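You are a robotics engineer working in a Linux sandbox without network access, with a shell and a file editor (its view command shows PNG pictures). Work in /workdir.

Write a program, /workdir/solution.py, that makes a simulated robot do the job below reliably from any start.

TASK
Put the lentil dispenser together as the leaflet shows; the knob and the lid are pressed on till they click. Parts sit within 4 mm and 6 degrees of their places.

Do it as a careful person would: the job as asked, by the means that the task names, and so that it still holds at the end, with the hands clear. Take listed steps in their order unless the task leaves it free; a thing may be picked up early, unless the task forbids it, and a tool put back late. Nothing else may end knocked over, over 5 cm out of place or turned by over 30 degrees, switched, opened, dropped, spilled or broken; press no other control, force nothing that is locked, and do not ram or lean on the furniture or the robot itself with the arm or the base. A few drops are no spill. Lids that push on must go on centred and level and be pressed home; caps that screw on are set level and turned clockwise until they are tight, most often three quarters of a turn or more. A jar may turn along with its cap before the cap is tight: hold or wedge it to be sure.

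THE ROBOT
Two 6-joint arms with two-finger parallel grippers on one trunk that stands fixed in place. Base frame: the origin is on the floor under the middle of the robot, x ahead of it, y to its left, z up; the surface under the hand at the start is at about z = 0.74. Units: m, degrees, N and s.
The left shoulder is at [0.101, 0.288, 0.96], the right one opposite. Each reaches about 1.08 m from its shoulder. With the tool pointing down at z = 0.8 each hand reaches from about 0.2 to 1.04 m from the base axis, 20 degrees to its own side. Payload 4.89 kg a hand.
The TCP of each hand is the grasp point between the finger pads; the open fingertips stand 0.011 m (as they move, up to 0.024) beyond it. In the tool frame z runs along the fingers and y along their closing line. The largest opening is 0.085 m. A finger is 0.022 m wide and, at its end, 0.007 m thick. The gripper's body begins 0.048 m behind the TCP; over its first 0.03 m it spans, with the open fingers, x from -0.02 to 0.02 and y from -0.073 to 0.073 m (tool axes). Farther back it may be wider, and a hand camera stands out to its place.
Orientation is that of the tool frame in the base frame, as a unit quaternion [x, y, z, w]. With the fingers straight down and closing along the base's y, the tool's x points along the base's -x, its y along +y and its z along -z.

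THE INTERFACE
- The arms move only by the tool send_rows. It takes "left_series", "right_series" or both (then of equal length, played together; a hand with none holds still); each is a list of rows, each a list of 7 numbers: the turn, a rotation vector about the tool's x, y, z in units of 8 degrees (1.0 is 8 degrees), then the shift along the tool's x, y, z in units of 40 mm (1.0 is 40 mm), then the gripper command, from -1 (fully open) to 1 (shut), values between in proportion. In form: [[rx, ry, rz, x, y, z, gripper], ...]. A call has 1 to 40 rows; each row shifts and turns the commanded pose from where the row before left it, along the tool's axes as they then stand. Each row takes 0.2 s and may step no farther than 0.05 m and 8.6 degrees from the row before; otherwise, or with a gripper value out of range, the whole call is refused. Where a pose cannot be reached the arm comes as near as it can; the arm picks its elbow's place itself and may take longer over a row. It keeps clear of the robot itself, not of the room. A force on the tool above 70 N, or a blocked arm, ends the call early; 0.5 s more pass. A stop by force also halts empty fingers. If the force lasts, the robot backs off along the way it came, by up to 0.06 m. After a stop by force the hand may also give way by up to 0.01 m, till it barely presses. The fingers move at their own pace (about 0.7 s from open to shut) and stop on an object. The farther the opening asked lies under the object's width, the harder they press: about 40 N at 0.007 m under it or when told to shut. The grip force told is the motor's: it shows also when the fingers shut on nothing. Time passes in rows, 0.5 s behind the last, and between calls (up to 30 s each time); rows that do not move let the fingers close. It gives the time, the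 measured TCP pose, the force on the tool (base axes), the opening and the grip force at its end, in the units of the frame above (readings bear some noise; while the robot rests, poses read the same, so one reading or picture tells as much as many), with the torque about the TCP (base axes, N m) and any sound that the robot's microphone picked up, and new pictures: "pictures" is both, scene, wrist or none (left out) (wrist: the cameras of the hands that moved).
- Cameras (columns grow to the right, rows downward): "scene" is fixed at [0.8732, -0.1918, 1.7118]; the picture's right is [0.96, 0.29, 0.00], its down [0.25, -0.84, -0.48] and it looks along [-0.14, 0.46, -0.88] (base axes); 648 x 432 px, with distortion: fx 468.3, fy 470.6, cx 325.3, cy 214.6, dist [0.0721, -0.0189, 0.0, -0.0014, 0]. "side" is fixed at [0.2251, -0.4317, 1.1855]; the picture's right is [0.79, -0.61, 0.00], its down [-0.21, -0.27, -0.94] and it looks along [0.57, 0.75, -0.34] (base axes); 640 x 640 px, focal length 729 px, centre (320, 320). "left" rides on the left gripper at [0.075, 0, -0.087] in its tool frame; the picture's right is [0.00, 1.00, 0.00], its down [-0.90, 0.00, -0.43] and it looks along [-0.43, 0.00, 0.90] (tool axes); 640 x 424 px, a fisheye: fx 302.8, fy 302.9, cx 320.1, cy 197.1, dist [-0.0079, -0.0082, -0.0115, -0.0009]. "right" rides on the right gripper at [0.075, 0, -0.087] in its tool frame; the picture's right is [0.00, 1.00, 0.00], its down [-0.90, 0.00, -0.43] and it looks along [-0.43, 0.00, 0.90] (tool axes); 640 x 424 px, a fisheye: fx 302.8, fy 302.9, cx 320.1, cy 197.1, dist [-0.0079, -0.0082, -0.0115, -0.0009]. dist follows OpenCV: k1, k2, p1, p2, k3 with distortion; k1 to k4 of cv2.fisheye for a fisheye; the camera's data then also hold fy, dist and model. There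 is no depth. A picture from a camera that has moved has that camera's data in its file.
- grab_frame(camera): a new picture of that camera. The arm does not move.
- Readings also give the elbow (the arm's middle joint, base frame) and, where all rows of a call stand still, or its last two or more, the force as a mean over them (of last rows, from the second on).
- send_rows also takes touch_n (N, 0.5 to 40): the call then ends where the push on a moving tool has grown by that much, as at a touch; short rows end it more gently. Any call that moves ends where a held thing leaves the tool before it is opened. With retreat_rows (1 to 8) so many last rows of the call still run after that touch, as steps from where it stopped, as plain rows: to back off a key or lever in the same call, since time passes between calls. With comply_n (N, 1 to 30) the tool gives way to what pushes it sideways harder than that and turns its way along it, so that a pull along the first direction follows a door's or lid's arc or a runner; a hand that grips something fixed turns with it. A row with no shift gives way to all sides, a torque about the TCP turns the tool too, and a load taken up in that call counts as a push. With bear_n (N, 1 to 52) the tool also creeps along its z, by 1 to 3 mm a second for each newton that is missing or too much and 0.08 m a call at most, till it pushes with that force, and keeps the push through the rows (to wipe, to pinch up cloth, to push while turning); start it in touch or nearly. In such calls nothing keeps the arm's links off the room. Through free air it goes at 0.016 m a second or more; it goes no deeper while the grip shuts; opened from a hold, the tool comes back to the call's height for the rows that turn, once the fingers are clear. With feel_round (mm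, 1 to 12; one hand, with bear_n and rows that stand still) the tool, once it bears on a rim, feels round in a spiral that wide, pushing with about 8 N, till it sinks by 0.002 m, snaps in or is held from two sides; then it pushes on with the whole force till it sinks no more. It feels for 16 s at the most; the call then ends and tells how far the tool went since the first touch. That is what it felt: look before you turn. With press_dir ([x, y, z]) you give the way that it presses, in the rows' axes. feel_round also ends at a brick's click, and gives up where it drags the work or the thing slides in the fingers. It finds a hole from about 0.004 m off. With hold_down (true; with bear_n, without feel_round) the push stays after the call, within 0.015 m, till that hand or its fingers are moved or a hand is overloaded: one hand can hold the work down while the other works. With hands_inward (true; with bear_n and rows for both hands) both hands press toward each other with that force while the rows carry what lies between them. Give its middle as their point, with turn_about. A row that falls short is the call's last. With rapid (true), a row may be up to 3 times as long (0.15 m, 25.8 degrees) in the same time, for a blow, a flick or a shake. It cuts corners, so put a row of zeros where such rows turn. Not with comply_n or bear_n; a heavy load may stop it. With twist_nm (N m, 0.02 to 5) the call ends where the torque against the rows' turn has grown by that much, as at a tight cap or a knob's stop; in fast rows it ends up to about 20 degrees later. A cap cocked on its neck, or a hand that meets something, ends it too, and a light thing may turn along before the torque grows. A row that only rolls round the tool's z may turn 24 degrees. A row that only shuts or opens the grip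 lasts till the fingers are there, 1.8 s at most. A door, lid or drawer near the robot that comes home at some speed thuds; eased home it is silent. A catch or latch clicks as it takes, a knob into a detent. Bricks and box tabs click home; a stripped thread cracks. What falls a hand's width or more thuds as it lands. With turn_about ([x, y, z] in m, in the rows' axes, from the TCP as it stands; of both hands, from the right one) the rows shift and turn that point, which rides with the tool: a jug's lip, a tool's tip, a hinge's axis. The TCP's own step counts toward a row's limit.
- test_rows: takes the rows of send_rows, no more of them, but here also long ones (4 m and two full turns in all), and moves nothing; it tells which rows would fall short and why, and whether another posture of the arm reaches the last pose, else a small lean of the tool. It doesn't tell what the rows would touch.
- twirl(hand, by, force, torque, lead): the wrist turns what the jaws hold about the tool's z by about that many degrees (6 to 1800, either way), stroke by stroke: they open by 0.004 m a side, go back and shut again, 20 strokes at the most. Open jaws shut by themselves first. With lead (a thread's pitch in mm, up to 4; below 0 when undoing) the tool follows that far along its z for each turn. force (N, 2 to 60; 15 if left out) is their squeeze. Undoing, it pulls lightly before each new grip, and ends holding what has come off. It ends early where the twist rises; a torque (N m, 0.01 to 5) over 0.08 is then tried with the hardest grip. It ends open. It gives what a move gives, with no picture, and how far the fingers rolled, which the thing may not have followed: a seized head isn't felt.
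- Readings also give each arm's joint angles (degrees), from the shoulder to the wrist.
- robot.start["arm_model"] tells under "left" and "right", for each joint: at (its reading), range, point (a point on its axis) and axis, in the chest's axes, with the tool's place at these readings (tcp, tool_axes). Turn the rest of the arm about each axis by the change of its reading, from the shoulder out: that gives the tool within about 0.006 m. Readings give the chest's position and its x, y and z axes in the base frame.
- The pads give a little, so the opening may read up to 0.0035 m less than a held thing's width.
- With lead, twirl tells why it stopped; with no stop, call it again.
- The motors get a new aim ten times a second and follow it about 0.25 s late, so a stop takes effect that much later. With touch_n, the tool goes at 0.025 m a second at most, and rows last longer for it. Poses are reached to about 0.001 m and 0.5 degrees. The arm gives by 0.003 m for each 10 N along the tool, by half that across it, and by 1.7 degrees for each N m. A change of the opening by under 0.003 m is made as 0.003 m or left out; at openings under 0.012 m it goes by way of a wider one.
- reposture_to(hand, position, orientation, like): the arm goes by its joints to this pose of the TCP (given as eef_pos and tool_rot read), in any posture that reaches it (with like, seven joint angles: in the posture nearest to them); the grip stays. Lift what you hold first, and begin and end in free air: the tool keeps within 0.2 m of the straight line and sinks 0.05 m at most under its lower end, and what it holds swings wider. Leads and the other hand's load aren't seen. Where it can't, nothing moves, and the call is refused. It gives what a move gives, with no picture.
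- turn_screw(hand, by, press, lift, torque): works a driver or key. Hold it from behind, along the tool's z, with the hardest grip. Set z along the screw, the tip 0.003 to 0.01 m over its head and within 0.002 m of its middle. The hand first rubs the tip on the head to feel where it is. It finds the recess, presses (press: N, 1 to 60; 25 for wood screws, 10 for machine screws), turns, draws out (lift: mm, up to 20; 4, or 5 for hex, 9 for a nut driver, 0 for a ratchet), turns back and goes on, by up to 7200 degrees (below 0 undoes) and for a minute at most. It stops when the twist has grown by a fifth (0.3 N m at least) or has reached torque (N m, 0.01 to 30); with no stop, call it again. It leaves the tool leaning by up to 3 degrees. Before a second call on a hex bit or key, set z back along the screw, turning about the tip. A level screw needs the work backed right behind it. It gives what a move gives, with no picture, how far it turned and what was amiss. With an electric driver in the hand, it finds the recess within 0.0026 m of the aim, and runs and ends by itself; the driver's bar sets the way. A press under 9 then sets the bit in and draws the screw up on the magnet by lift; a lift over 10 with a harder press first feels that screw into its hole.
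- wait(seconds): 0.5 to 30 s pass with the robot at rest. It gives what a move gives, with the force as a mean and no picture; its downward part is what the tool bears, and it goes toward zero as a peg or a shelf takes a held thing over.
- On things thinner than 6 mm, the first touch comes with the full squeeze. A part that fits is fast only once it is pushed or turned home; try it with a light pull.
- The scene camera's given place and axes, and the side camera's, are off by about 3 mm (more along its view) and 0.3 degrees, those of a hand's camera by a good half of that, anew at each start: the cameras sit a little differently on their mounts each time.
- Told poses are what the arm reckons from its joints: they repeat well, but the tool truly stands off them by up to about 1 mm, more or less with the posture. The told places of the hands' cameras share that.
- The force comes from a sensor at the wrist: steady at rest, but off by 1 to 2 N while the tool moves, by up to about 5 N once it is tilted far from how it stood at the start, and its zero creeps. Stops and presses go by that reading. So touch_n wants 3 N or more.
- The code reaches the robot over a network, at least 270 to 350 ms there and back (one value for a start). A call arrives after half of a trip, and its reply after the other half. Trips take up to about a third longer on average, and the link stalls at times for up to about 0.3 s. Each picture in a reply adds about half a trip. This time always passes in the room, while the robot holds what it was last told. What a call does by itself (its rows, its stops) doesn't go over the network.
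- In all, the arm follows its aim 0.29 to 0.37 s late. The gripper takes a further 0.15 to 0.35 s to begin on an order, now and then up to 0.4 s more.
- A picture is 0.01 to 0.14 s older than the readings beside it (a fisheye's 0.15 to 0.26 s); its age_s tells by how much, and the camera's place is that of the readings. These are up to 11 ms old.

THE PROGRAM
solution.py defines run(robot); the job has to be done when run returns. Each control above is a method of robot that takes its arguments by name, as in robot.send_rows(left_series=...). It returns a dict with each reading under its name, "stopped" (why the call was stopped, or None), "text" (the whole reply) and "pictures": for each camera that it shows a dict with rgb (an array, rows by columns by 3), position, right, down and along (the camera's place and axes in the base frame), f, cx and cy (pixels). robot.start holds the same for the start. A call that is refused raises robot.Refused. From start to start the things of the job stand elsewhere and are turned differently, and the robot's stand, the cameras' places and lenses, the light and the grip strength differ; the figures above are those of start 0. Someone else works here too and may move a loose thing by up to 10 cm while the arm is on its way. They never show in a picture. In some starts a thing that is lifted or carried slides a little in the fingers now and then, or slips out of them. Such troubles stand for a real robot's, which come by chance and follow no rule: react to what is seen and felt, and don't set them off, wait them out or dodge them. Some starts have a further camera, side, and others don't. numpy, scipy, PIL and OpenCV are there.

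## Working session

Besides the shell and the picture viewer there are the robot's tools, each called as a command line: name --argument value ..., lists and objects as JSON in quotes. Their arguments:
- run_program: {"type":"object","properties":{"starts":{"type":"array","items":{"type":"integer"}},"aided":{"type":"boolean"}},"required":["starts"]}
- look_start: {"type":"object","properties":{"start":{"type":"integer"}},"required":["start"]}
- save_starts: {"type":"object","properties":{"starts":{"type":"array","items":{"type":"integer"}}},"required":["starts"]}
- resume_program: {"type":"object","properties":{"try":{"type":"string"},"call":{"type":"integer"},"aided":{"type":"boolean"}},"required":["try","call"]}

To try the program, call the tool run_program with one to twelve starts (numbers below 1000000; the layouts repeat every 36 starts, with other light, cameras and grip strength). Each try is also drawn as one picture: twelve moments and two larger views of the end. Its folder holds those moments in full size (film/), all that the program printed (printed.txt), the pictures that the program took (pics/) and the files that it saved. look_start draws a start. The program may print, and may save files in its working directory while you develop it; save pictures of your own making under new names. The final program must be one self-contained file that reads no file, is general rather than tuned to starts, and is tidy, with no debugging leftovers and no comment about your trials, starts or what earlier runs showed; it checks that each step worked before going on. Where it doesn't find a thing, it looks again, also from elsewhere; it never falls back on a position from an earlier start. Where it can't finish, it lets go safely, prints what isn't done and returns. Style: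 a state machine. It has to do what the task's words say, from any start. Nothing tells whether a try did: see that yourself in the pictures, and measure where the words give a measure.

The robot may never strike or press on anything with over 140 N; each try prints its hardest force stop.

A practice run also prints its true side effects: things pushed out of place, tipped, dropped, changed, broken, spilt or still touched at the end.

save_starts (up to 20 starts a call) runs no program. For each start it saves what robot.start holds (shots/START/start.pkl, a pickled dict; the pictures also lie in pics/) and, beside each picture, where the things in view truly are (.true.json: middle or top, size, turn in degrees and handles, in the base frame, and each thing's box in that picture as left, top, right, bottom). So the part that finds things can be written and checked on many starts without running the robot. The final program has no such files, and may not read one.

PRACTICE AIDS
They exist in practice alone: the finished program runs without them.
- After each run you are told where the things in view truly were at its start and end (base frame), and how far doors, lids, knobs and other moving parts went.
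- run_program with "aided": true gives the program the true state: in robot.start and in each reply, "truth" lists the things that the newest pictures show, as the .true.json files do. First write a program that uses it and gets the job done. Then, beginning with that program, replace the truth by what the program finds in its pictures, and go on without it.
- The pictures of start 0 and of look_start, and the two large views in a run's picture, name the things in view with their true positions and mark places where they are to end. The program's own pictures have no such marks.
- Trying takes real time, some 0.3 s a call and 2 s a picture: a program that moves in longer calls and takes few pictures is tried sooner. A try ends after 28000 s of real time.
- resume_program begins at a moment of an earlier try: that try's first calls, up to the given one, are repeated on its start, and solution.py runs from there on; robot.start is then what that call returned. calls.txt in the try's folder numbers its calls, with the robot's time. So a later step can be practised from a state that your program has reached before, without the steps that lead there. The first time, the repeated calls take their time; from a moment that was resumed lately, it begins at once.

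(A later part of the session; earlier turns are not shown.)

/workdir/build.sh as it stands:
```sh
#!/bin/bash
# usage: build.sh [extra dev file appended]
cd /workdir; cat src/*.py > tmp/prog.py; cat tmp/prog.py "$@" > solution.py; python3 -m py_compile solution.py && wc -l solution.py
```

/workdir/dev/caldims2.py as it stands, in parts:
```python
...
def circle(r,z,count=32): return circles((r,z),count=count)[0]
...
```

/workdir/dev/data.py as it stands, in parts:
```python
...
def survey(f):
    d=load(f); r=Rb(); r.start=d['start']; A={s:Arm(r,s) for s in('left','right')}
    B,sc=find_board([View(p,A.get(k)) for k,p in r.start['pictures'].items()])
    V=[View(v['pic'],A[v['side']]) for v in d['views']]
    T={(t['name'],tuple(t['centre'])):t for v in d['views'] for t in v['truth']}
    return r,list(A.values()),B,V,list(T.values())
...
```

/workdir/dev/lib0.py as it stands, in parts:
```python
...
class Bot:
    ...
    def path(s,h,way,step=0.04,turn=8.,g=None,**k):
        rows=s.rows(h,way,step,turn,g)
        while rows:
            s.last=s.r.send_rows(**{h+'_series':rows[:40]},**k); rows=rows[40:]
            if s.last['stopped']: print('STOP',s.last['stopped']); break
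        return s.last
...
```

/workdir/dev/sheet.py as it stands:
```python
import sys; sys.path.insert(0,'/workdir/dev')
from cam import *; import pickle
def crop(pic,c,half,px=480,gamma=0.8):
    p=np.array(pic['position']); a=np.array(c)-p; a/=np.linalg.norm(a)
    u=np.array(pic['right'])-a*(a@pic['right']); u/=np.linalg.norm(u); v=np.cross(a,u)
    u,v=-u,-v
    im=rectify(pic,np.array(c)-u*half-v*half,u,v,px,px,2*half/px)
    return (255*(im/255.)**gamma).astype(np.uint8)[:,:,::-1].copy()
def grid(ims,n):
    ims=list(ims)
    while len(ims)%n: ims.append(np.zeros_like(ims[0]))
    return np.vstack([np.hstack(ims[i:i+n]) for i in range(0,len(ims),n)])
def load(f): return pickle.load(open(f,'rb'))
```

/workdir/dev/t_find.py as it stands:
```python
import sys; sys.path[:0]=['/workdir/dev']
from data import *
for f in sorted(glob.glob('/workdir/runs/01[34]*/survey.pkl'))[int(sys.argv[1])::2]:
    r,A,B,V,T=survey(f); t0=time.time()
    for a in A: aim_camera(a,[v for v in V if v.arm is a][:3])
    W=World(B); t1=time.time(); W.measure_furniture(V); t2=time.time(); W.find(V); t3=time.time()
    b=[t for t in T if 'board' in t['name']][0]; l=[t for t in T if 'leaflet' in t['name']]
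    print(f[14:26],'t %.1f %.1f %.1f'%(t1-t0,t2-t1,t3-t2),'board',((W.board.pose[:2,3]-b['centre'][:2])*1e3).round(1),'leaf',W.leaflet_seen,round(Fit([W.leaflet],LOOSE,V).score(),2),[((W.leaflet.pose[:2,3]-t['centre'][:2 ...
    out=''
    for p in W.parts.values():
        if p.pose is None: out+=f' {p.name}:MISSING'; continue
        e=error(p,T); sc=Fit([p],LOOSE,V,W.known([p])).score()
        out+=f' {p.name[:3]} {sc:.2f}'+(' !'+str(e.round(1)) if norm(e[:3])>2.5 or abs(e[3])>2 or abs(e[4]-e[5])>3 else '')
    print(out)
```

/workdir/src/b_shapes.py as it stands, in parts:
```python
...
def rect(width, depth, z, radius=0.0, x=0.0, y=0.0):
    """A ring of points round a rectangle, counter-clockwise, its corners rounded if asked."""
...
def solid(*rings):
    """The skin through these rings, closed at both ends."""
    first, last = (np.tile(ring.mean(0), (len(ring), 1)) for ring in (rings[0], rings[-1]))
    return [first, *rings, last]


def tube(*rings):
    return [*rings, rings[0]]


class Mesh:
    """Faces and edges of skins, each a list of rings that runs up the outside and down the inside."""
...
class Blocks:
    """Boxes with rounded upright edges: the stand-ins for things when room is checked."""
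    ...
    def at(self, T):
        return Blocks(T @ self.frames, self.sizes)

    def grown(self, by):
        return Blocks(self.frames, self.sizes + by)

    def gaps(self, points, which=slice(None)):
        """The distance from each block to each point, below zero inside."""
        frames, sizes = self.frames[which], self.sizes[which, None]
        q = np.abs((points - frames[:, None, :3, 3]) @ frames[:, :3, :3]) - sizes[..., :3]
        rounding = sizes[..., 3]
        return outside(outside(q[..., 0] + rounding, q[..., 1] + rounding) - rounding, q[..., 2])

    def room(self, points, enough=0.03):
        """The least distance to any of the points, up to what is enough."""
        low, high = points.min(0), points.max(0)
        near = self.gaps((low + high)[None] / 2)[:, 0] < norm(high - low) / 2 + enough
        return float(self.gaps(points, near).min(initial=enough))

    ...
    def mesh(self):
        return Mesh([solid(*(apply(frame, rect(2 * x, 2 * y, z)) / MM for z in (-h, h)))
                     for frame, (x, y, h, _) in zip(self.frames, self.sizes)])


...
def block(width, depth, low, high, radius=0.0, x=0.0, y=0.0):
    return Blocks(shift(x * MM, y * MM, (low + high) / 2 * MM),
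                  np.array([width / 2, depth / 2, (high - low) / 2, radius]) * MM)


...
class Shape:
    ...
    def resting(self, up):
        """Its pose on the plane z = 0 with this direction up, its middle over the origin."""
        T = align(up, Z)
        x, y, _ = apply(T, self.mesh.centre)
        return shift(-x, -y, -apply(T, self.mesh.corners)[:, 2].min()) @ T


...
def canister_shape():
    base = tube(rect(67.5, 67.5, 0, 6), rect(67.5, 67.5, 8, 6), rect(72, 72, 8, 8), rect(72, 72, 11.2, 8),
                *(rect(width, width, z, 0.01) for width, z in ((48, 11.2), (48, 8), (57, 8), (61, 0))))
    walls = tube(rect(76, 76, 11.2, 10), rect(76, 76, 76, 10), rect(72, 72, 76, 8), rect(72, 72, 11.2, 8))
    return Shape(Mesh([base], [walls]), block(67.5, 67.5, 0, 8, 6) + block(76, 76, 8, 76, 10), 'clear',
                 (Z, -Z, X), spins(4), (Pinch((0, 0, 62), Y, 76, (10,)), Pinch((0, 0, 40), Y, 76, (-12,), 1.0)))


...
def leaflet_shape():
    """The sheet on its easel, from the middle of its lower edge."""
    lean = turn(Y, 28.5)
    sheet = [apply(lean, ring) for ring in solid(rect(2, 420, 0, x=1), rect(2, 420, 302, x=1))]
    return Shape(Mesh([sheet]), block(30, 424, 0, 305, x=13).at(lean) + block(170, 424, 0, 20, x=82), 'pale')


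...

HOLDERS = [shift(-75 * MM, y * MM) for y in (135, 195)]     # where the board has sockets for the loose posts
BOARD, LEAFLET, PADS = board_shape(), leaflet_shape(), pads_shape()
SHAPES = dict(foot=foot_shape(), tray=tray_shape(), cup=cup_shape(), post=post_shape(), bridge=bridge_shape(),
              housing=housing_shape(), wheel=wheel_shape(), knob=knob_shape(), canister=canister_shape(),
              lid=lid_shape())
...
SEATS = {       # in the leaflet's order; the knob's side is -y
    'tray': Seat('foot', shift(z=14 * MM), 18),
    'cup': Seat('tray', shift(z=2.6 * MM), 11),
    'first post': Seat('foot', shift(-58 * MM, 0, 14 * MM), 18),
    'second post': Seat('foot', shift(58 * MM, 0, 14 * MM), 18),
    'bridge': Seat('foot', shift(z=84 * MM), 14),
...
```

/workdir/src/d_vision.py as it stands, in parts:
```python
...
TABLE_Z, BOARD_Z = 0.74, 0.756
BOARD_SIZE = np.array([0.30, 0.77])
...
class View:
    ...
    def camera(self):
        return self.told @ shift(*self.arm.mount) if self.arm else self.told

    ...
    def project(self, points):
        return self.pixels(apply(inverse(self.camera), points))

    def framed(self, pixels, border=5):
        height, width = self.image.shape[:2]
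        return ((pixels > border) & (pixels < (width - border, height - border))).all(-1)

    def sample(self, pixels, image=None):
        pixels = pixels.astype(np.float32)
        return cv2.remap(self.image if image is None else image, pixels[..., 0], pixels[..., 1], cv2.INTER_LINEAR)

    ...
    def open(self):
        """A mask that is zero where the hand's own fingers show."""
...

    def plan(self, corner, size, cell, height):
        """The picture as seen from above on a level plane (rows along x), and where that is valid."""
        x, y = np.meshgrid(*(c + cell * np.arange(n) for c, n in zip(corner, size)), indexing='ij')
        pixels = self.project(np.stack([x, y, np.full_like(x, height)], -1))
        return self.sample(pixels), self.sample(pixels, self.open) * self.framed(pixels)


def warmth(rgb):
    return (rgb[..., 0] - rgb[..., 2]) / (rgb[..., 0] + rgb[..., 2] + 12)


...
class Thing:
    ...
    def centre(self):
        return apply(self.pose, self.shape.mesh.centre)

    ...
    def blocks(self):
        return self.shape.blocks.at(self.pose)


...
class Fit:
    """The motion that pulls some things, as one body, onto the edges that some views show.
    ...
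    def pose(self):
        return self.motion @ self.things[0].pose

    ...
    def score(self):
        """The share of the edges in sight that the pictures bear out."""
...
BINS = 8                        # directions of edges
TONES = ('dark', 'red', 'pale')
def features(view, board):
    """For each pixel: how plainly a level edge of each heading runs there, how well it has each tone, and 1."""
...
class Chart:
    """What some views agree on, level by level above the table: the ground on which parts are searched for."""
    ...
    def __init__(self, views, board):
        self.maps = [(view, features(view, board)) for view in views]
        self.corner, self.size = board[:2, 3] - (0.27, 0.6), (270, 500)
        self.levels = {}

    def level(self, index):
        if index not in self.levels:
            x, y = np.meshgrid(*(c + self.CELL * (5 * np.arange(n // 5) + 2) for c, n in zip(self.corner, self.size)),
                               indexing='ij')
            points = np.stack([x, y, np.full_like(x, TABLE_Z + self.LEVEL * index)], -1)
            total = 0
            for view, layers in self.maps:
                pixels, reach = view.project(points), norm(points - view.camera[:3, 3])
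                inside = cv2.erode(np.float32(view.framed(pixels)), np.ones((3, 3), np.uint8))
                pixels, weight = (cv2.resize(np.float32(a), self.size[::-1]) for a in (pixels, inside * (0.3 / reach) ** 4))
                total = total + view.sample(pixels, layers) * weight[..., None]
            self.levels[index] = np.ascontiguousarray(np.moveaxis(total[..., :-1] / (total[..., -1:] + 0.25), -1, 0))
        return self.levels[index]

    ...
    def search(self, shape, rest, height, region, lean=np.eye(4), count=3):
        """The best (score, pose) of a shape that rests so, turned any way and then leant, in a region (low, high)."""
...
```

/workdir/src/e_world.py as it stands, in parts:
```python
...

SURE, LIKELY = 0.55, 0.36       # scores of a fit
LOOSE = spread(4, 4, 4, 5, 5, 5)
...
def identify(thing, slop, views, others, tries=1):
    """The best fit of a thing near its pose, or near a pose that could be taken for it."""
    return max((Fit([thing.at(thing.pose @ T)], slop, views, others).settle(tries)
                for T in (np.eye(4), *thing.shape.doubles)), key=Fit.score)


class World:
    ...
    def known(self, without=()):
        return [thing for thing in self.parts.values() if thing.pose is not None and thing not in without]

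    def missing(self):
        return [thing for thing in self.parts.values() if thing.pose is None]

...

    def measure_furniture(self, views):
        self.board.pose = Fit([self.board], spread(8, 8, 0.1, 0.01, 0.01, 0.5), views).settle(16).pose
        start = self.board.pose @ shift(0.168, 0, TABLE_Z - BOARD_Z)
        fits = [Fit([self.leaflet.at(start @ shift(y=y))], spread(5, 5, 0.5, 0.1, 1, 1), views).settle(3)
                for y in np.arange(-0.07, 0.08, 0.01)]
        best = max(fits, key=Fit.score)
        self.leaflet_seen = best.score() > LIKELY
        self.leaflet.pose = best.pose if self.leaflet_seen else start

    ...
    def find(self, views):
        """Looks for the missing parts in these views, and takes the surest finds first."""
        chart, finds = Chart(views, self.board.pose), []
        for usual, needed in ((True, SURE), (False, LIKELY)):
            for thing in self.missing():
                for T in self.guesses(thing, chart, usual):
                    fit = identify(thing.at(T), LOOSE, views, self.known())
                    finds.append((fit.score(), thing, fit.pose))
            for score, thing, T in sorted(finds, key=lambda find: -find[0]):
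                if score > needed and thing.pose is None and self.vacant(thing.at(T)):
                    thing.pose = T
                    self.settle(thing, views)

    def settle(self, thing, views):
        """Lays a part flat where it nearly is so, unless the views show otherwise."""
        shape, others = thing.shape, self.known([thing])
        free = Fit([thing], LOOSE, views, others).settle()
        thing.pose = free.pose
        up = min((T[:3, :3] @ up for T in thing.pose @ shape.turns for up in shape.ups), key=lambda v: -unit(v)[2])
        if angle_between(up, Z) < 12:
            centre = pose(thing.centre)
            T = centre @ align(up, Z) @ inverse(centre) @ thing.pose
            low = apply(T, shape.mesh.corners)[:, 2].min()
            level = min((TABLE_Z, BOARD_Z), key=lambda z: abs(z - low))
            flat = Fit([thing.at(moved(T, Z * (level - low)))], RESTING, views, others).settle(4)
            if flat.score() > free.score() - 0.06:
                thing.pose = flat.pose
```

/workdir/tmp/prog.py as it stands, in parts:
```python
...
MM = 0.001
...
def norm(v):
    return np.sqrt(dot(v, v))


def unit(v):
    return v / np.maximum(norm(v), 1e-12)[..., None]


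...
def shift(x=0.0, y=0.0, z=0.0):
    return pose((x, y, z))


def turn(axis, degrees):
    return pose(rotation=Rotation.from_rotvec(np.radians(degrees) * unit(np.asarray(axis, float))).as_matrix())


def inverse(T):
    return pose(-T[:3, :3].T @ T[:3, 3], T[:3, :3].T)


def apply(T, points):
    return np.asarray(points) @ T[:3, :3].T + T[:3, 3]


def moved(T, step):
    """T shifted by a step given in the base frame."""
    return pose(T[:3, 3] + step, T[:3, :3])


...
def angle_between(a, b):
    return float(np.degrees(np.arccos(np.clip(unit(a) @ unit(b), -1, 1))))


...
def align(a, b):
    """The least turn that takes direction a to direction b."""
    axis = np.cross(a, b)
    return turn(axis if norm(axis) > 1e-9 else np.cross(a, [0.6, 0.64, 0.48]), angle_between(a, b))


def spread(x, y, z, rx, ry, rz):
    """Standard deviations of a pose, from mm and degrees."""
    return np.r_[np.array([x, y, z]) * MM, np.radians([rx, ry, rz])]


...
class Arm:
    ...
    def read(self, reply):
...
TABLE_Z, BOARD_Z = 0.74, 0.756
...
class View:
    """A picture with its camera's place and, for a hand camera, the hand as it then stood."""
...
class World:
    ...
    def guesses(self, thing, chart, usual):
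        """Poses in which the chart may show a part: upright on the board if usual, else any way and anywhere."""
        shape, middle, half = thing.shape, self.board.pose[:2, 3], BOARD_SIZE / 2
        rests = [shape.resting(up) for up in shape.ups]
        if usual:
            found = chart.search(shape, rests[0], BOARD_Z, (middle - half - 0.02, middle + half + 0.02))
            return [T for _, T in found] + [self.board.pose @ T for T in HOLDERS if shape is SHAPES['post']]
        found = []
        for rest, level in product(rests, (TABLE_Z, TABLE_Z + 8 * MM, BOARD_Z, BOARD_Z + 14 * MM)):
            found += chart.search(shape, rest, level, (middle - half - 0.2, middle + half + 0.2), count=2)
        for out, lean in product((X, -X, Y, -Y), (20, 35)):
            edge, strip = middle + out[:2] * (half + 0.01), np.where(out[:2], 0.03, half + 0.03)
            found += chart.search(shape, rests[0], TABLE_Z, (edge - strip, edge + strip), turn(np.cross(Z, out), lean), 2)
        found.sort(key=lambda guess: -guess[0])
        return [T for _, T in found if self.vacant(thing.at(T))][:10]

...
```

View /workdir/tmp/a.png

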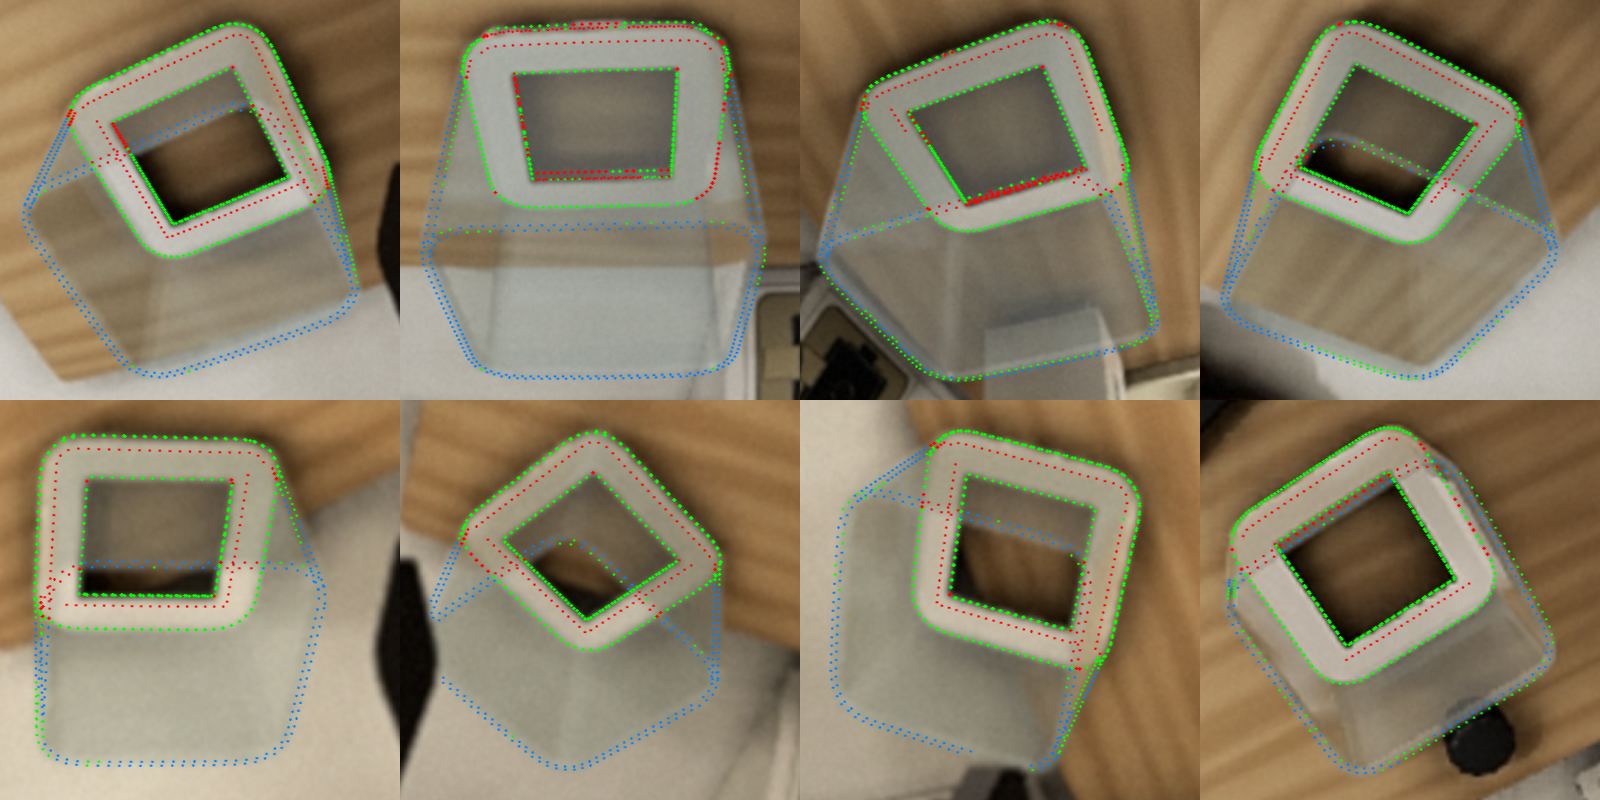

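```bash
cd /workdir && python3 - <<'E'
s=open('src/b_shapes.py').read()
a=s.index("    base = tube(rect(67.5"); b=s.index("    return Shape(Mesh([base]")
s=s[:a]+'''    base = tube(rect(67.5, 67.5, 0, 6), rect(67.5, 67.5, 8, 6), rect(76.6, 76.6, 8, 13), rect(76.6, 76.6, 10.4, 13),
                *(rect(width, width, z, 0.01) for width, z in ((47.4, 10.4), (47.4, 8), (57, 8), (61, 0))))
    walls = [rect(76, 76, 10.4, 12.5), rect(76, 76, 76, 12.5), rect(72, 72, 76, 10.5), rect(72, 72, 10.4, 10.5)]
'''+s[b:]
s=s.replace("block(76, 76, 8, 76, 10)","block(76, 76, 8, 76, 12)")
open('src/b_shapes.py','w').write(s)
s=open('src/d_vision.py').read()
s=s.replace('''    def plan(self, corner''','''    def shows(self, point):
        pixel = self.project(point[None, None])
        return bool(self.framed(pixel, 20).all() and self.sample(pixel, self.open).all())

    def plan(self, corner''')
s=s.replace('''def warmth(rgb):''','''def best_views(views, point):
    """The nearest views of a point, all from one hand, since the two arms do not quite agree."""
    near = sorted((view for view in views if view.shows(point)), key=lambda view: norm(view.camera[:3, 3] - point))
    return [view for view in near if view.arm is near[0].arm][:3]


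def warmth(rgb):''')
open('src/d_vision.py','w').write(s)
s=open('src/e_world.py').read()
s=s.replace('''                    fit = identify(thing.at(T), LOOSE, views, self.known())
''','''                    guess = thing.at(T)
                    fit = identify(guess, LOOSE, best_views(views, guess.centre), self.covers())
''').replace("self.settle(thing, views)","self.settle(thing, best_views(views, thing.centre))")
s=s.replace("thing.shape, self.known([thing])","thing.shape, self.covers([thing])")
s=s.replace('''    def missing(self):''','''    def covers(self, without=()):
        return [self.board, *self.known(without)]

    def missing(self):''')
s=s.replace("SURE, LIKELY = 0.55, 0.36","SURE, LIKELY = 0.5, 0.36")
s=s.replace('''    def measure_furniture(self, views):
''','''    def measure_furniture(self, views):
        views = [view for view in views if view.arm.side == 'left']
''')
open('src/e_world.py','w').write(s)
s=open('dev/t_find.py').read()
s=s.replace("sc=Fit([p],LOOSE,V,W.known([p])).score()","sc=Fit([p],LOOSE,best_views(V,p.centre),W.covers([p])).score()").replace("norm(e[:3])>2.5","norm(e[:3])>4").replace("from data import *","from data import *\nnp.set_printoptions(suppress=True)")
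open('dev/t_find.py','w').write(s)
E
./build.sh; (python3 dev/t_find.py 0 > tmp/o0 2>&1 & python3 dev/t_find.py 1 > tmp/o1 2>&1; wait; cat tmp/o0 tmp/o1)
```

```text
1134 solution.py
013_start0/s t 2.0 1.2 7.5 board [-0.5 -2.4] leaf True 0.61 [array([-95.,   0.])]
 foo 0.81 tra 0.75 cup 0.67 fir 0.68 sec 0.70 bri 0.70 hou 0.69 whe 0.66 kno 0.84 ![ 1.4 -4.  -3.3  0.   2.3  0. ] can 0.86 ![ 0.8 -4.2 -0.3  0.1  0.   0. ] lid 0.94 ![ 1.9 -3.6 -3.8  0.2  1.7  0. ]
013_start17/ t 2.0 1.4 11.5 board [-1.4  0.6] leaf False 0.15 [array([-109.,    6.])]
 foo 0.67 tra 0.78 cup 0.47 fir 0.62 sec 0.62 bri 0.63 hou 0.74 whe 0.56 kno 0.67 ![ -0.7  -1.9  -0.    0.    0.  180. ] can 0.75 lid 0.93
014_start40/ t 2.3 1.4 7.7 board [-1.5  2.1] leaf False 0.21 [array([-104.,   12.])]
 foo 0.79 tra 0.80 cup 0.69 fir 0.66 sec 0.67 bri 0.72 hou 0.67 whe 0.64 kno 0.79 can 0.80 lid 0.87
014_start48/ t 1.8 1.5 7.4 board [-0.5  0.1] leaf True 0.33 [array([-117.,   -6.])]
 foo 0.74 tra 0.79 cup 0.56 fir 0.70 sec 0.70 bri 0.68 hou 0.68 whe 0.65 kno 0.90 ![-0.7 -0.6 -6.   0.   0.7  0. ] can 0.81 lid 0.89
014_start57/ t 2.2 1.6 7.9 board [-1.   1.1] leaf False 0.17 [array([-109.,  -46.])]
 foo 0.81 tra 0.74 cup 0.52 fir 0.63 sec 0.63 bri 0.65 hou 0.66 whe 0.58 kno 0.81 ![-2.4 -0.6 -4.2  0.   2.2  0. ] can 0.76 lid 0.82
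014_start65/ t 2.6 1.5 8.8 board [-1.2 -1. ] leaf True 0.7 [array([-97.,  -1.])]
 foo 0.67 tra 0.93 cup 0.55 ![-0.7 -0.5 -6.9  0.   3.7  0. ] fir 0.51 ![-1.2 -1.   0.  -2.5  0.   0. ] sec 0.53 ![-1.1 -1.   0.  -2.4  0.   0. ] bri 0.45 ![-2.1  0.2  6.9  1.5  0.   8. ] hou 0.68 whe 0.58 kno 0.91 ![ 0.1 -1.  -4.7  0.   1.4  0. ] can 0.77 lid 0.95
013_start15/ t 1.9 1.2 9.9 board [ 0.1 -0. ] leaf True 0.79 [array([-94.,   0.])]
 foo 0.75 tra 0.68 cup 0.54 fir 0.68 ![ 0.4 -0.1  0.1  2.1  0.   0. ] sec 0.64 bri 0.68 hou 0.63 ![ -1.3  -0.9  -0.1 -86.1  90.   90. ] whe 0.64 kno 0.83 can 0.82 lid 0.82
013_start26/ t 2.0 1.6 9.1 board [-1.3 -0.8] leaf True 0.76 [array([-96.,  -2.])]
 foo 0.69 tra 0.65 ![ 2.6 -4.4 -5.6 -0.1  0.1  0. ] cup 0.62 ![ 1.  -2.1 -4.2  0.   1.2  0. ] fir 0.69 sec 0.69 bri 0.67 hou 0.71 whe 0.66 kno 0.89 ![-1.   0.8 -5.1  0.   1.7  0. ] can 0.80 lid 0.65 ![ -0.6   5.7 -15.3  -1.7   4.3  25. ]
014_start44/ t 2.1 1.4 6.3 board [-1.8 -1.7] leaf True 0.37 [array([-106.,   -1.])]
 foo 0.84 tra 0.79 cup 0.56 fir 0.66 ![ 0.2 -0.6 -0.2  4.5  0.   0. ] sec 0.66 ![ 0.3 -0.5 -0.1  4.9  0.   0. ] bri 0.66 hou 0.72 whe 0.55 kno 0.79 ![ 1.1 -3.3 -2.5  0.   1.6  0. ] can 0.75 lid 0.69
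014_start56/ t 1.9 1.3 8.8 board [ 2.4 -0.4] leaf True 0.49 [array([-93.,  -1.])]
 foo 0.72 tra 0.88 cup 0.53 fir 0.64 sec 0.64 bri 0.67 hou 0.71 ![0.5 1.2 4.6 0.2 0.5 0. ] whe 0.60 kno 0.74 ![-1.1  1.  -4.   0.   1.5  0. ] can 0.82 lid 0.94
014_start60/ t 2.4 1.7 8.1 board [-2.4 -0.4] leaf True 0.52 [array([-97.,  -1.])]
 foo 0.78 tra 0.81 cup 0.71 fir 0.61 ![-0.4  0.7  0.1  4.2  0.   0. ] sec 0.63 ![-0.5  0.7  0.   4.5  0.   0. ] bri 0.73 hou 0.44 whe 0.65 kno 0.78 ![ 1.3  3.9 -0.1  0.   0.   0. ] can 0.82 lid 0.92
014_start71/ t 2.6 1.5 7.9 board [-0.6 -1.1] leaf True 0.37 [array([-103., -112.])]
 foo 0.76 tra 0.92 cup 0.58 fir 0.69 ![1.1 0.1 0.2 2.7 0.  0. ] sec 0.69 ![1.1 0.  0.1 2.9 0.  0. ] bri 0.69 hou 0.68 whe 0.65 kno 0.81 can 0.75 lid 0.81
```

```bash
cd /workdir && cat > tmp/t6.py <<'E'
import sys; sys.path[:0]=['/workdir/dev']
from data import *
ims=[]
for f in ['013_start17','014_start57','014_start71','014_start48']:
    r,A,B,V,T=survey(f'runs/{f}/survey.pkl')
    b=[t for t in T if 'board' in t['name']][0]; l=[t for t in T if 'leaflet' in t['name']][0]
    print(f,np.array(l['centre'])-b['centre'],l['size'],l['yaw'],l['tilt'])
    P=shift(l['centre'][0]-0.0965,l['centre'][1],TABLE_Z)@turn(Z,l['yaw']+90)
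    for v in (V[7],View(r.start['pictures']['scene'])):
        im=v.picture['rgb'][:,:,::-1].copy()
        if v.arm: im=im
        for e in LEAFLET.mesh.edges:
            for q in v.project(apply(P,np.linspace(e[0],e[1],20))): cv2.circle(im,(int(q[0]),int(q[1])),1,(0,0,255),-1)
        ims.append(cv2.resize(im,(480,318),interpolation=cv2.INTER_AREA))
cv2.imwrite('/workdir/tmp/a.png',grid(ims,4))
E
python3 tmp/t6.py
```

```text
013_start17 [ 0.276 -0.006  0.115] [0.42, 0.193, 0.265] -89.0 0
014_start57 [0.276 0.048 0.115] [0.42, 0.193, 0.265] -90.0 0
014_start71 [0.271 0.041 0.115] [0.42, 0.193, 0.265] -88.0 0
014_start48 [ 0.28  -0.049  0.115] [0.42, 0.193, 0.265] -90.0 0
```

View /workdir/tmp/a.png

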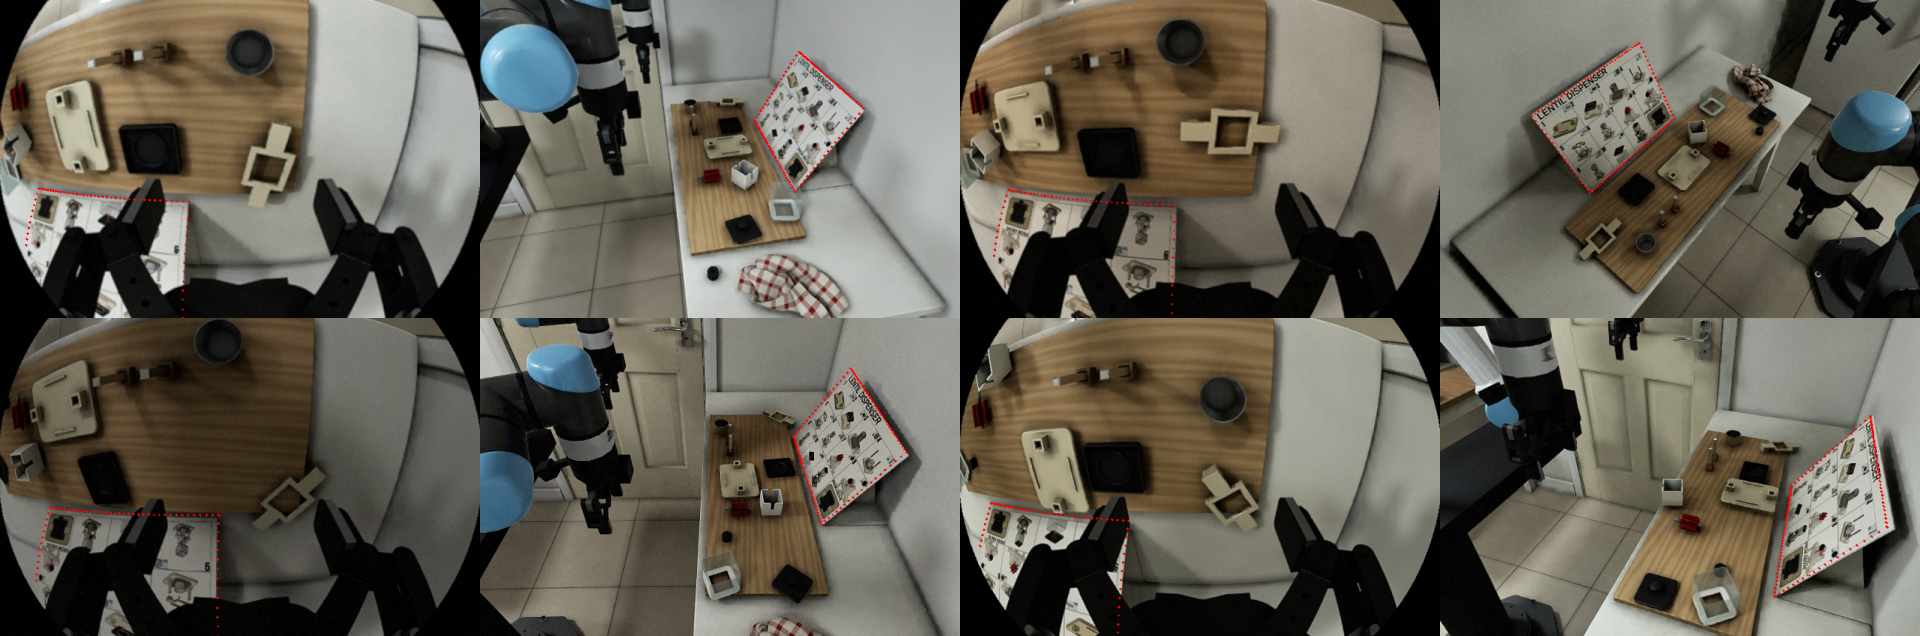

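```bash
cd /workdir && cat > src/e_world.py <<'E'


# ------------------------------------------------------ the room and its things

SURE, LIKELY = 0.5, 0.36        # scores of a fit
LOOSE = spread(4, 4, 4, 5, 5, 5)


def lowest(thing):
    corners = apply(thing.pose, thing.shape.mesh.corners)
    return corners[corners[:, 2].argmin()]


def top_side(thing):
    """The direction, in the base frame, of that side of a part which comes nearest to lying up."""
    ups = (thing.pose @ thing.shape.turns)[:, :3, :3] @ unit(np.array(thing.shape.ups)).T
    return max(np.moveaxis(ups, 1, 2).reshape(-1, 3), key=lambda up: up[2])


def lies_flat(thing):
    return angle_between(top_side(thing), Z) < 1


def tipped(thing, tilt, level):
    """The thing turned about its middle and set down on this level."""
    thing = thing.at(pose(thing.centre) @ tilt @ pose(-thing.centre) @ thing.pose)
    return thing.at(moved(thing.pose, Z * (level - lowest(thing)[2])))


def fit_resting(thing, views, others, doubt=3.0, tries=8):
    """Fits a part that lies flat on something or leans from its lowest point; doubt is in mm."""
    if lies_flat(thing):
        return Fit([thing], spread(doubt, doubt, 0.7, 0.05, 0.05, doubt), views, others).settle(tries)
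    return Fit([thing], spread(doubt, doubt, 1, 3, 3, doubt), views, others, pose(lowest(thing))).settle(2 * tries)


def doubles(thing):
    return [thing.at(thing.pose @ T) for T in (np.eye(4), *thing.shape.doubles)]


class World:
    def __init__(self, board):
        self.board = Thing('board', BOARD, board)
        self.leaflet = Thing('leaflet', LEAFLET, board @ shift(0.17, 0, TABLE_Z - BOARD_Z))
        self.parts = {name: Thing(name, SHAPES[name.split()[-1]]) for name in ('foot', *SEATS)}
        self.leaflet_doubt = 0.06
        self.cloths = Blocks([], [])

    def known(self, without=()):
        return [thing for thing in self.parts.values() if thing.pose is not None and thing not in without]

    def missing(self):
        return [thing for thing in self.parts.values() if thing.pose is None]

    def covers(self, without=()):
        return [self.board, *self.known(without)]

    def furniture(self):
        table = block(600, 1500, -756, -16, x=120)
        walls = block(100, 2400, -756, 1000, x=400) + block(2000, 100, -756, 1000, y=690)
        leaflet = self.leaflet.blocks.grown((0, self.leaflet_doubt, 0, 0))
        return (table + walls).at(self.board.pose) + self.board.blocks + leaflet + self.cloths

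    def obstacles(self, without=()):
        return sum((thing.blocks for thing in self.known(without)), self.furniture())

    def overhang(self, points):
        """How far each point lies beyond the board's edges, along x and along y."""
        return np.abs(apply(inverse(self.board.pose), points)[..., :2]) - BOARD_SIZE / 2

    def measure_furniture(self, scene, views):
        self.board.pose = Fit([self.board], spread(8, 8, 0.1, 0.01, 0.01, 0.5), views).settle(16).pose
        rough = max((Fit([self.leaflet.at(self.leaflet.pose @ shift(y=y))], spread(8, 8, 2, 0.2, 1, 1), [scene]).settle(8)
                     for y in np.arange(-0.08, 0.09, 0.02)), key=Fit.score)
        if rough.score() > LIKELY:
            self.leaflet.pose, self.leaflet_doubt = rough.pose, 3 * MM

    def mark_cloths(self, chart):
        """Takes what is red beside the board, and is not the leaflet's print, for a heap of cloth."""
        red = chart.level(6)[BINS + TONES.index('red')] > 0.3
        cells = np.argwhere(red)
        points = np.c_[chart.corner + chart.CELL * cells, np.full(len(cells), BOARD_Z)]
        apart = (self.overhang(points).max(1) > 0.03) & (self.leaflet.blocks.gaps(points).min(0) > 0.05)
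        if apart.sum() > 100:
            (x, y), (width, depth), yaw = cv2.minAreaRect(np.float32(points[apart, :2] / MM))
            self.cloths = block(width, depth, 0, 50, min(width, depth) / 3).at(shift(x * MM, y * MM, TABLE_Z) @ turn(Z, yaw))

    def guesses(self, thing, chart, usual):
        """Poses in which the chart may show a part: upright on the board if usual, else any way and anywhere."""
        shape, middle, half = thing.shape, self.board.pose[:2, 3], BOARD_SIZE / 2
        rests = [shape.resting(up) for up in shape.ups]
        if usual:
            found = chart.search(shape, rests[0], BOARD_Z, (middle - half - 0.02, middle + half + 0.02))
            return [T for _, T in found] + [self.board.pose @ T for T in HOLDERS if shape is SHAPES['post']]
        found = []
        for rest, level in product(rests, (TABLE_Z, TABLE_Z + 8 * MM, BOARD_Z, BOARD_Z + 14 * MM)):
            found += chart.search(shape, rest, level, (middle - half - 0.2, middle + half + 0.2), count=2)
        for out, lean in product((X, -X, Y, -Y), (20, 35)):
            edge, strip = middle + out[:2] * (half + 0.01), np.where(out[:2], 0.03, half + 0.03)
            found += chart.search(shape, rests[0], TABLE_Z, (edge - strip, edge + strip), turn(np.cross(Z, out), lean), 2)
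        found.sort(key=lambda guess: -guess[0])
        return [T for _, T in found if self.vacant(thing.at(T))][:10]

    def vacant(self, thing):
        """Whether no part that has been found, nor the leaflet, stands in a thing's place."""
        solids = sum((other.blocks for other in self.known()), self.leaflet.blocks)
        return solids.room(apply(thing.pose, thing.shape.points)) > -4.5 * MM

    def find(self, chart):
        """Looks for the missing parts, and takes the surest finds first."""
        finds = []
        for usual, needed in ((True, SURE), (False, LIKELY)):
            for thing in self.missing():
                for guess in map(thing.at, self.guesses(thing, chart, usual)):
                    views = best_views(chart.views, guess.centre)
                    fit = max((Fit([twin], LOOSE, views, self.covers()).settle() for twin in doubles(guess)), key=Fit.score)
                    finds.append((fit.score(), thing, fit.pose, views))
            for score, thing, T, views in sorted(finds, key=lambda find: -find[0]):
                if score > needed and thing.pose is None and self.vacant(thing.at(T)):
                    thing.pose = self.rest(thing.at(T), views).pose

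    def rest(self, thing, views):
        """The fit of a part in the way of resting that suits both the views and what lies under it."""
        level, others = align(top_side(thing), Z), self.covers([self.parts[thing.name]])
        flat = tipped(thing, level, BOARD_Z)
        points = apply(flat.pose, thing.shape.points)
        base = points[points[:, 2] < points[:, 2].min() + 3 * MM]
        beyond = self.overhang(base)
        borne = np.float32(base[beyond.max(1) < MM, :2] / MM)
        ways = []
        if len(borne) and cv2.pointPolygonTest(cv2.convexHull(borne), tuple(flat.centre[:2] / MM), True) > -3:
            ways.append(flat)
        if beyond.max(1).min() > -4 * MM:
            ways.append(tipped(thing, level, TABLE_Z))
        for axis in np.flatnonzero((beyond.max(0) > 0) & (beyond.min(0) < 0)):
            out = np.eye(3)[axis] * np.sign(flat.centre - self.board.pose[:3, 3])
            ways += [tipped(flat, turn(np.cross(Z, out), lean), TABLE_Z) for lean in (8, 18, 27, 36)]
        free = Fit([thing], LOOSE, views, others).settle(4)
        best = max((fit_resting(way, views, others) for way in ways), default=free,
                   key=lambda fit: fit.score() + 0.05 * lies_flat(fit.things[0]))
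        raised = lowest(thing.at(free.pose))[2] > BOARD_Z + 7 * MM or angle_between(top_side(thing.at(free.pose)), Z) > 8
        return free if free.score() > best.score() + (0.05 if raised else 0.3) else best
E
python3 - <<'E'
s=open('/workdir/src/d_vision.py').read()
s=s.replace("        self.maps = [(view, features(view, board)) for view in views]","        self.views, self.maps = views, [features(view, board) for view in views]").replace("for view, layers in self.maps:","for view, layers in zip(self.views, self.maps):")
open('/workdir/src/d_vision.py','w').write(s)
s=open('/workdir/dev/t_find.py').read()
s=s.replace("W.measure_furniture(V); t2=time.time(); W.find(V);","W.measure_furniture(View(r.start['pictures']['scene']),V[3:]); t2=time.time(); ch=Chart(V,W.board.pose); W.mark_cloths(ch); W.find(ch);").replace("W.leaflet_seen,round(Fit([W.leaflet],LOOSE,V).score(),2)","W.leaflet_doubt,(W.cloths.sizes[:,:2]*2).round(2),(W.cloths.frames[:,:2,3]).round(2),[t['centre'][:2] for t in T if 'napk' in t['name']][:1]").replace("abs(e[3])>2","abs(e[3])>5")
open('/workdir/dev/t_find.py','w').write(s)
E
./build.sh; (python3 dev/t_find.py 0 > tmp/o0 2>&1 & python3 dev/t_find.py 1 > tmp/o1 2>&1; wait; cat tmp/o0 tmp/o1)
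```

```text
1176 solution.py
013_start0/s t 1.8 0.7 13.5 board [-0.5 -2.4] leaf 0.003 [[0.62 0.18]] [[0.94 0.04]] [[0.82, -0.192]] [array([-102.,   -5.])]
 foo 0.81 tra 0.76 cup 0.68 fir 0.65 sec 0.71 bri 0.68 hou 0.69 whe 0.66 kno 0.69 ![ 1.9 -5.2 -0.1  0.   0.   0. ] can 0.86 ![ 0.8 -4.2 -0.3  0.1  0.   0. ] lid 0.77
013_start17/ t 2.0 0.6 16.6 board [-1.4  0.6] leaf 0.003 [[0.63 0.19]] [[ 1.05 -0.02]] [[0.87, -0.192]] [array([-98.,  -4.])]
 foo 0.68 tra 0.64 cup 0.47 fir 0.64 sec 0.63 bri 0.63 hou 0.74 whe 0.56 kno 0.67 ![ -0.6  -1.9  -0.    0.    0.  180. ] can 0.75 lid 0.94
014_start40/ t 2.3 0.9 12.0 board [-1.5  2.1] leaf 0.003 [[0.62 0.19]] [[ 1.04 -0.01]] [[0.87, -0.192]] [array([-116.,  -31.])]
 foo 0.79 tra 0.78 cup 0.67 fir 0.66 sec 0.67 bri 0.72 hou 0.67 whe 0.63 kno 0.82 can 0.81 lid 0.87
014_start48/ t 2.3 0.8 14.7 board [-0.5  0.1] leaf 0.003 [[0.59 0.18]] [[ 0.99 -0.04]] [[0.82, -0.192]] [array([-119.,  -35.])]
 foo 0.74 tra 0.67 cup 0.56 fir 0.70 sec 0.70 bri 0.66 hou 0.67 whe 0.64 kno 0.90 ![-0.7 -0.6 -6.   0.   0.7  0. ] can 0.81 lid 0.80
014_start57/ t 2.1 0.7 11.1 board [-1.   1.1] leaf 0.003 [[0.69 0.2 ]] [[1.   0.12]] [[0.82, -0.092]] [array([-116.,    5.])]
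 foo 0.81 tra 0.72 cup 0.51 fir 0.66 sec 0.62 bri 0.64 hou 0.66 whe 0.58 kno 0.60 can 0.77 lid 0.74
014_start65/ t 2.1 0.8 14.1 board [-1.2 -1. ] leaf 0.003 [[0.61 0.19]] [[ 1.   -0.02]] [[0.82, -0.192]] [array([-105.,   -1.])]
 foo 0.67 tra 0.66 cup 0.43 fir 0.52 sec 0.51 bri 0.55 hou 0.68 whe 0.58 kno 0.59 can 0.77 lid 0.79
013_start15/ t 1.8 0.6 14.2 board [ 0.1 -0. ] leaf 0.003 [[0.62 0.19]] [[ 1.   -0.01]] [[0.82, -0.192]] [array([-97.,  -0.])]
 foo 0.76 tra 0.68 cup 0.55 fir 0.67 sec 0.66 bri 0.67 hou 0.62 ![ -1.3  -0.9  -0.1 -81.2  90.   90. ] whe 0.64 kno 0.72 can 0.82 lid 0.83
013_start26/ t 1.9 0.7 13.8 board [-1.3 -0.8] leaf 0.003 [[0.63 0.19]] [[ 1.   -0.01]] [[0.82, -0.192]] [array([-100.,    6.])]
 foo 0.70 tra 0.68 cup 0.50 fir 0.69 sec 0.65 bri 0.67 hou 0.71 whe 0.66 kno 0.70 can 0.80 lid 0.60
014_start44/ t 2.3 1.4 11.3 board [-1.8 -1.7] leaf 0.003 [[0.59 0.19]] [[ 1.09 -0.04]] [[0.92, -0.192]] [array([-106.,  -21.])]
 foo 0.84 tra 0.78 cup 0.57 fir 0.66 sec 0.67 bri 0.66 hou 0.73 whe 0.55 kno 0.66 can 0.76 lid 0.69
014_start56/ t 2.5 0.7 10.4 board [ 2.4 -0.4] leaf 0.003 [[0.64 0.18]] [[0.94 0.05]] [[0.82, -0.192]] [array([-94.,   5.])]
 foo 0.73 tra 0.93 cup 0.53 fir 0.64 sec 0.64 bri 0.68 hou 0.62 whe 0.59 kno 0.66 can 0.82 lid 0.80
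014_start60/ t 2.3 0.7 14.3 board [-2.4 -0.4] leaf 0.003 [[0.65 0.18]] [[0.94 0.06]] [[0.82, -0.192]] [array([-103.,    2.])]
 foo 0.79 tra 0.69 cup 0.71 fir 0.63 sec 0.63 bri 0.73 hou 0.57 whe 0.65 kno 0.77 ![ 1.3  4.  -0.1  0.   0.   0. ] can 0.81 lid 0.92
014_start71/ t 2.1 0.7 14.0 board [-0.6 -1.1] leaf 0.003 [[0.7 0.2]] [[1.1  0.03]] [[0.92, -0.192]] [array([-98.,  -9.])]
 foo 0.76 tra 0.86 cup 0.57 fir 0.68 sec 0.69 bri 0.70 hou 0.68 whe 0.65 kno 0.71 can 0.75 lid 0.82
```

```bash
cd /workdir && python3 - <<'E'
s=open('src/e_world.py').read()
a=s.index("        rough = max((Fit([self.leaflet"); b=s.index("    def guesses(")
s=s[:a]+'''        sheet = self.board.pose @ shift(0.175, 0, TABLE_Z - BOARD_Z)
        y, z = np.meshgrid(np.arange(-0.34, 0.34, 2 * MM), np.arange(0.03, 0.28, 2 * MM))
        pixels = scene.project(apply(sheet @ SHEET_LEAN, np.stack([0 * y, y, z], -1)))
        grey = np.log(scene.sample(pixels).mean(2) + scene.floor)
        printed = (np.abs(grey - cv2.blur(grey, (9, 9))) > 0.03).mean(0)
        middle = y[0, np.convolve(np.minimum(printed, 0.25) - 0.12, np.ones(205), 'same').argmax()]
        rough = Fit([self.leaflet.at(sheet @ shift(y=middle))], spread(5, 5, 2, 0.2, 1, 1), [scene]).settle(16)
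        fine = Fit([self.leaflet.at(rough.pose)], spread(5, 5, 1, 0.1, 0.5, 0.5), views).settle(16)
        best = max(rough, fine, key=Fit.score)
        if best.score() > LIKELY:
            self.leaflet.pose, self.leaflet_doubt = best.pose, 3 * MM

    def mark_cloth(self, chart):
        """Takes a large red-checked patch beside the board for a heap of cloth."""
        red = np.uint8(chart.level(6)[BINS + TONES.index('red')] > 0.3)
        patches = cv2.findContours(cv2.morphologyEx(red, cv2.MORPH_CLOSE, np.ones((11, 11))),
                                   cv2.RETR_EXTERNAL, cv2.CHAIN_APPROX_NONE)[0]
        for patch in patches:
            (x, y), (width, depth), yaw = cv2.minAreaRect(np.float32(patch[:, 0, ::-1]))
            place = shift(*(chart.corner + chart.CELL * np.array([x, y])), TABLE_Z) @ turn(Z, yaw)
            width, depth = width * chart.CELL / MM, depth * chart.CELL / MM
            if min(width, depth) > 60 and self.overhang(place[:3, 3])[1] > 0:
                self.cloths += block(width, depth, 0, 50, min(width, depth) / 3).at(place)

'''+s[b:]
s=s.replace("        return free if free.score() > best.score() + (0.05 if raised else 0.3) else best","        return free if raised and free.score() > best.score() + 0.08 else best")
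s=s.replace("lowest(thing.at(free.pose))[2] > BOARD_Z + 7 * MM or angle_between(top_side(thing.at(free.pose)), Z) > 8","lowest(thing.at(free.pose))[2] > BOARD_Z + 7 * MM or angle_between(top_side(thing.at(free.pose)), Z) > 10")
open('src/e_world.py','w').write(s)
s=open('src/b_shapes.py').read()
s=s.replace('''    lean = turn(Y, 28.5)
    sheet = [apply(lean, ring) for ring in solid(rect(2, 420, 0, x=1), rect(2, 420, 302, x=1))]
    return Shape(Mesh([sheet]), block(30, 424, 0, 305, x=13).at(lean) + block(170, 424, 0, 20, x=82), 'pale')
''','''    sheet = [apply(SHEET_LEAN, ring) for ring in solid(rect(2, 420, 0, x=1), rect(2, 420, 302, x=1))]
    return Shape(Mesh([sheet]), block(30, 420, 0, 305, x=13).at(SHEET_LEAN) + block(170, 420, 0, 20, x=85), 'pale')
''').replace("HOLDERS = [","SHEET_LEAN = turn(Y, 28.5)\nHOLDERS = [")
open('src/b_shapes.py','w').write(s)
s=open('dev/t_find.py').read()
s=s.replace("mark_cloths","mark_cloth")
open('dev/t_find.py','w').write(s)
E
./build.sh; (python3 dev/t_find.py 0 > tmp/o0 2>&1 & python3 dev/t_find.py 1 > tmp/o1 2>&1; wait; cat tmp/o0 tmp/o1 | grep -o -E "^0.*|.{9}![^]]*|MISSING|Error.*")
```

```text
1185 solution.py
013_start0/s t 2.7 0.8 15.6 board [-0.5 -2.4] leaf 0.003 [] [] [[0.82, -0.192]] [array([-102.,   -5.])]
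kno 0.69 ![ 1.9 -5.2 -0.1  0.   0.   0. 
can 0.86 ![ 0.8 -4.2 -0.3  0.1  0.   0. 
013_start17/ t 2.3 0.8 16.2 board [-1.4  0.6] leaf 0.003 [[0.07 0.06]] [[ 0.79 -0.17]] [[0.87, -0.192]] [array([-99., -14.])]
kno 0.67 ![ -0.6  -1.9  -0.    0.    0.  180. 
014_start40/ t 2.6 0.8 13.8 board [-1.5  2.1] leaf 0.003 [[0.07 0.06]] [[ 0.79 -0.17]] [[0.87, -0.192]] [array([-94., -84.])]
014_start48/ t 2.7 0.8 16.1 board [-0.5  0.1] leaf 0.003 [] [] [[0.82, -0.192]] [array([-119.,  -55.])]
014_start57/ t 2.3 0.7 11.9 board [-1.   1.1] leaf 0.003 [] [] [[0.82, -0.092]] [array([-94.,   1.])]
014_start65/ t 2.4 0.8 14.2 board [-1.2 -1. ] leaf 0.003 [] [] [[0.82, -0.192]] [array([-97., -75.])]
013_start15/ t 2.5 0.7 15.4 board [ 0.1 -0. ] leaf 0.003 [] [] [[0.82, -0.192]] [array([-95.,   0.])]
hou 0.62 ![ -1.3  -0.9  -0.1 -81.2  90.   90. 
013_start26/ t 2.4 0.9 13.0 board [-1.3 -0.8] leaf 0.003 [] [] [[0.82, -0.192]] [array([-101.,    4.])]
014_start44/ t 2.0 0.7 12.2 board [-1.8 -1.7] leaf 0.003 [] [] [[0.92, -0.192]] [array([-96., -71.])]
014_start56/ t 2.4 0.8 11.3 board [ 2.4 -0.4] leaf 0.003 [] [] [[0.82, -0.192]] [array([-93., -27.])]
014_start60/ t 2.4 0.8 15.4 board [-2.4 -0.4] leaf 0.003 [] [] [[0.82, -0.192]] [array([-102.,    1.])]
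kno 0.77 ![ 1.3  4.  -0.1  0.   0.   0. 
014_start71/ t 2.2 0.7 15.7 board [-0.6 -1.1] leaf 0.003 [[0.07 0.06]] [[ 0.84 -0.16]] [[0.92, -0.192]] [array([-97., -60.])]
```

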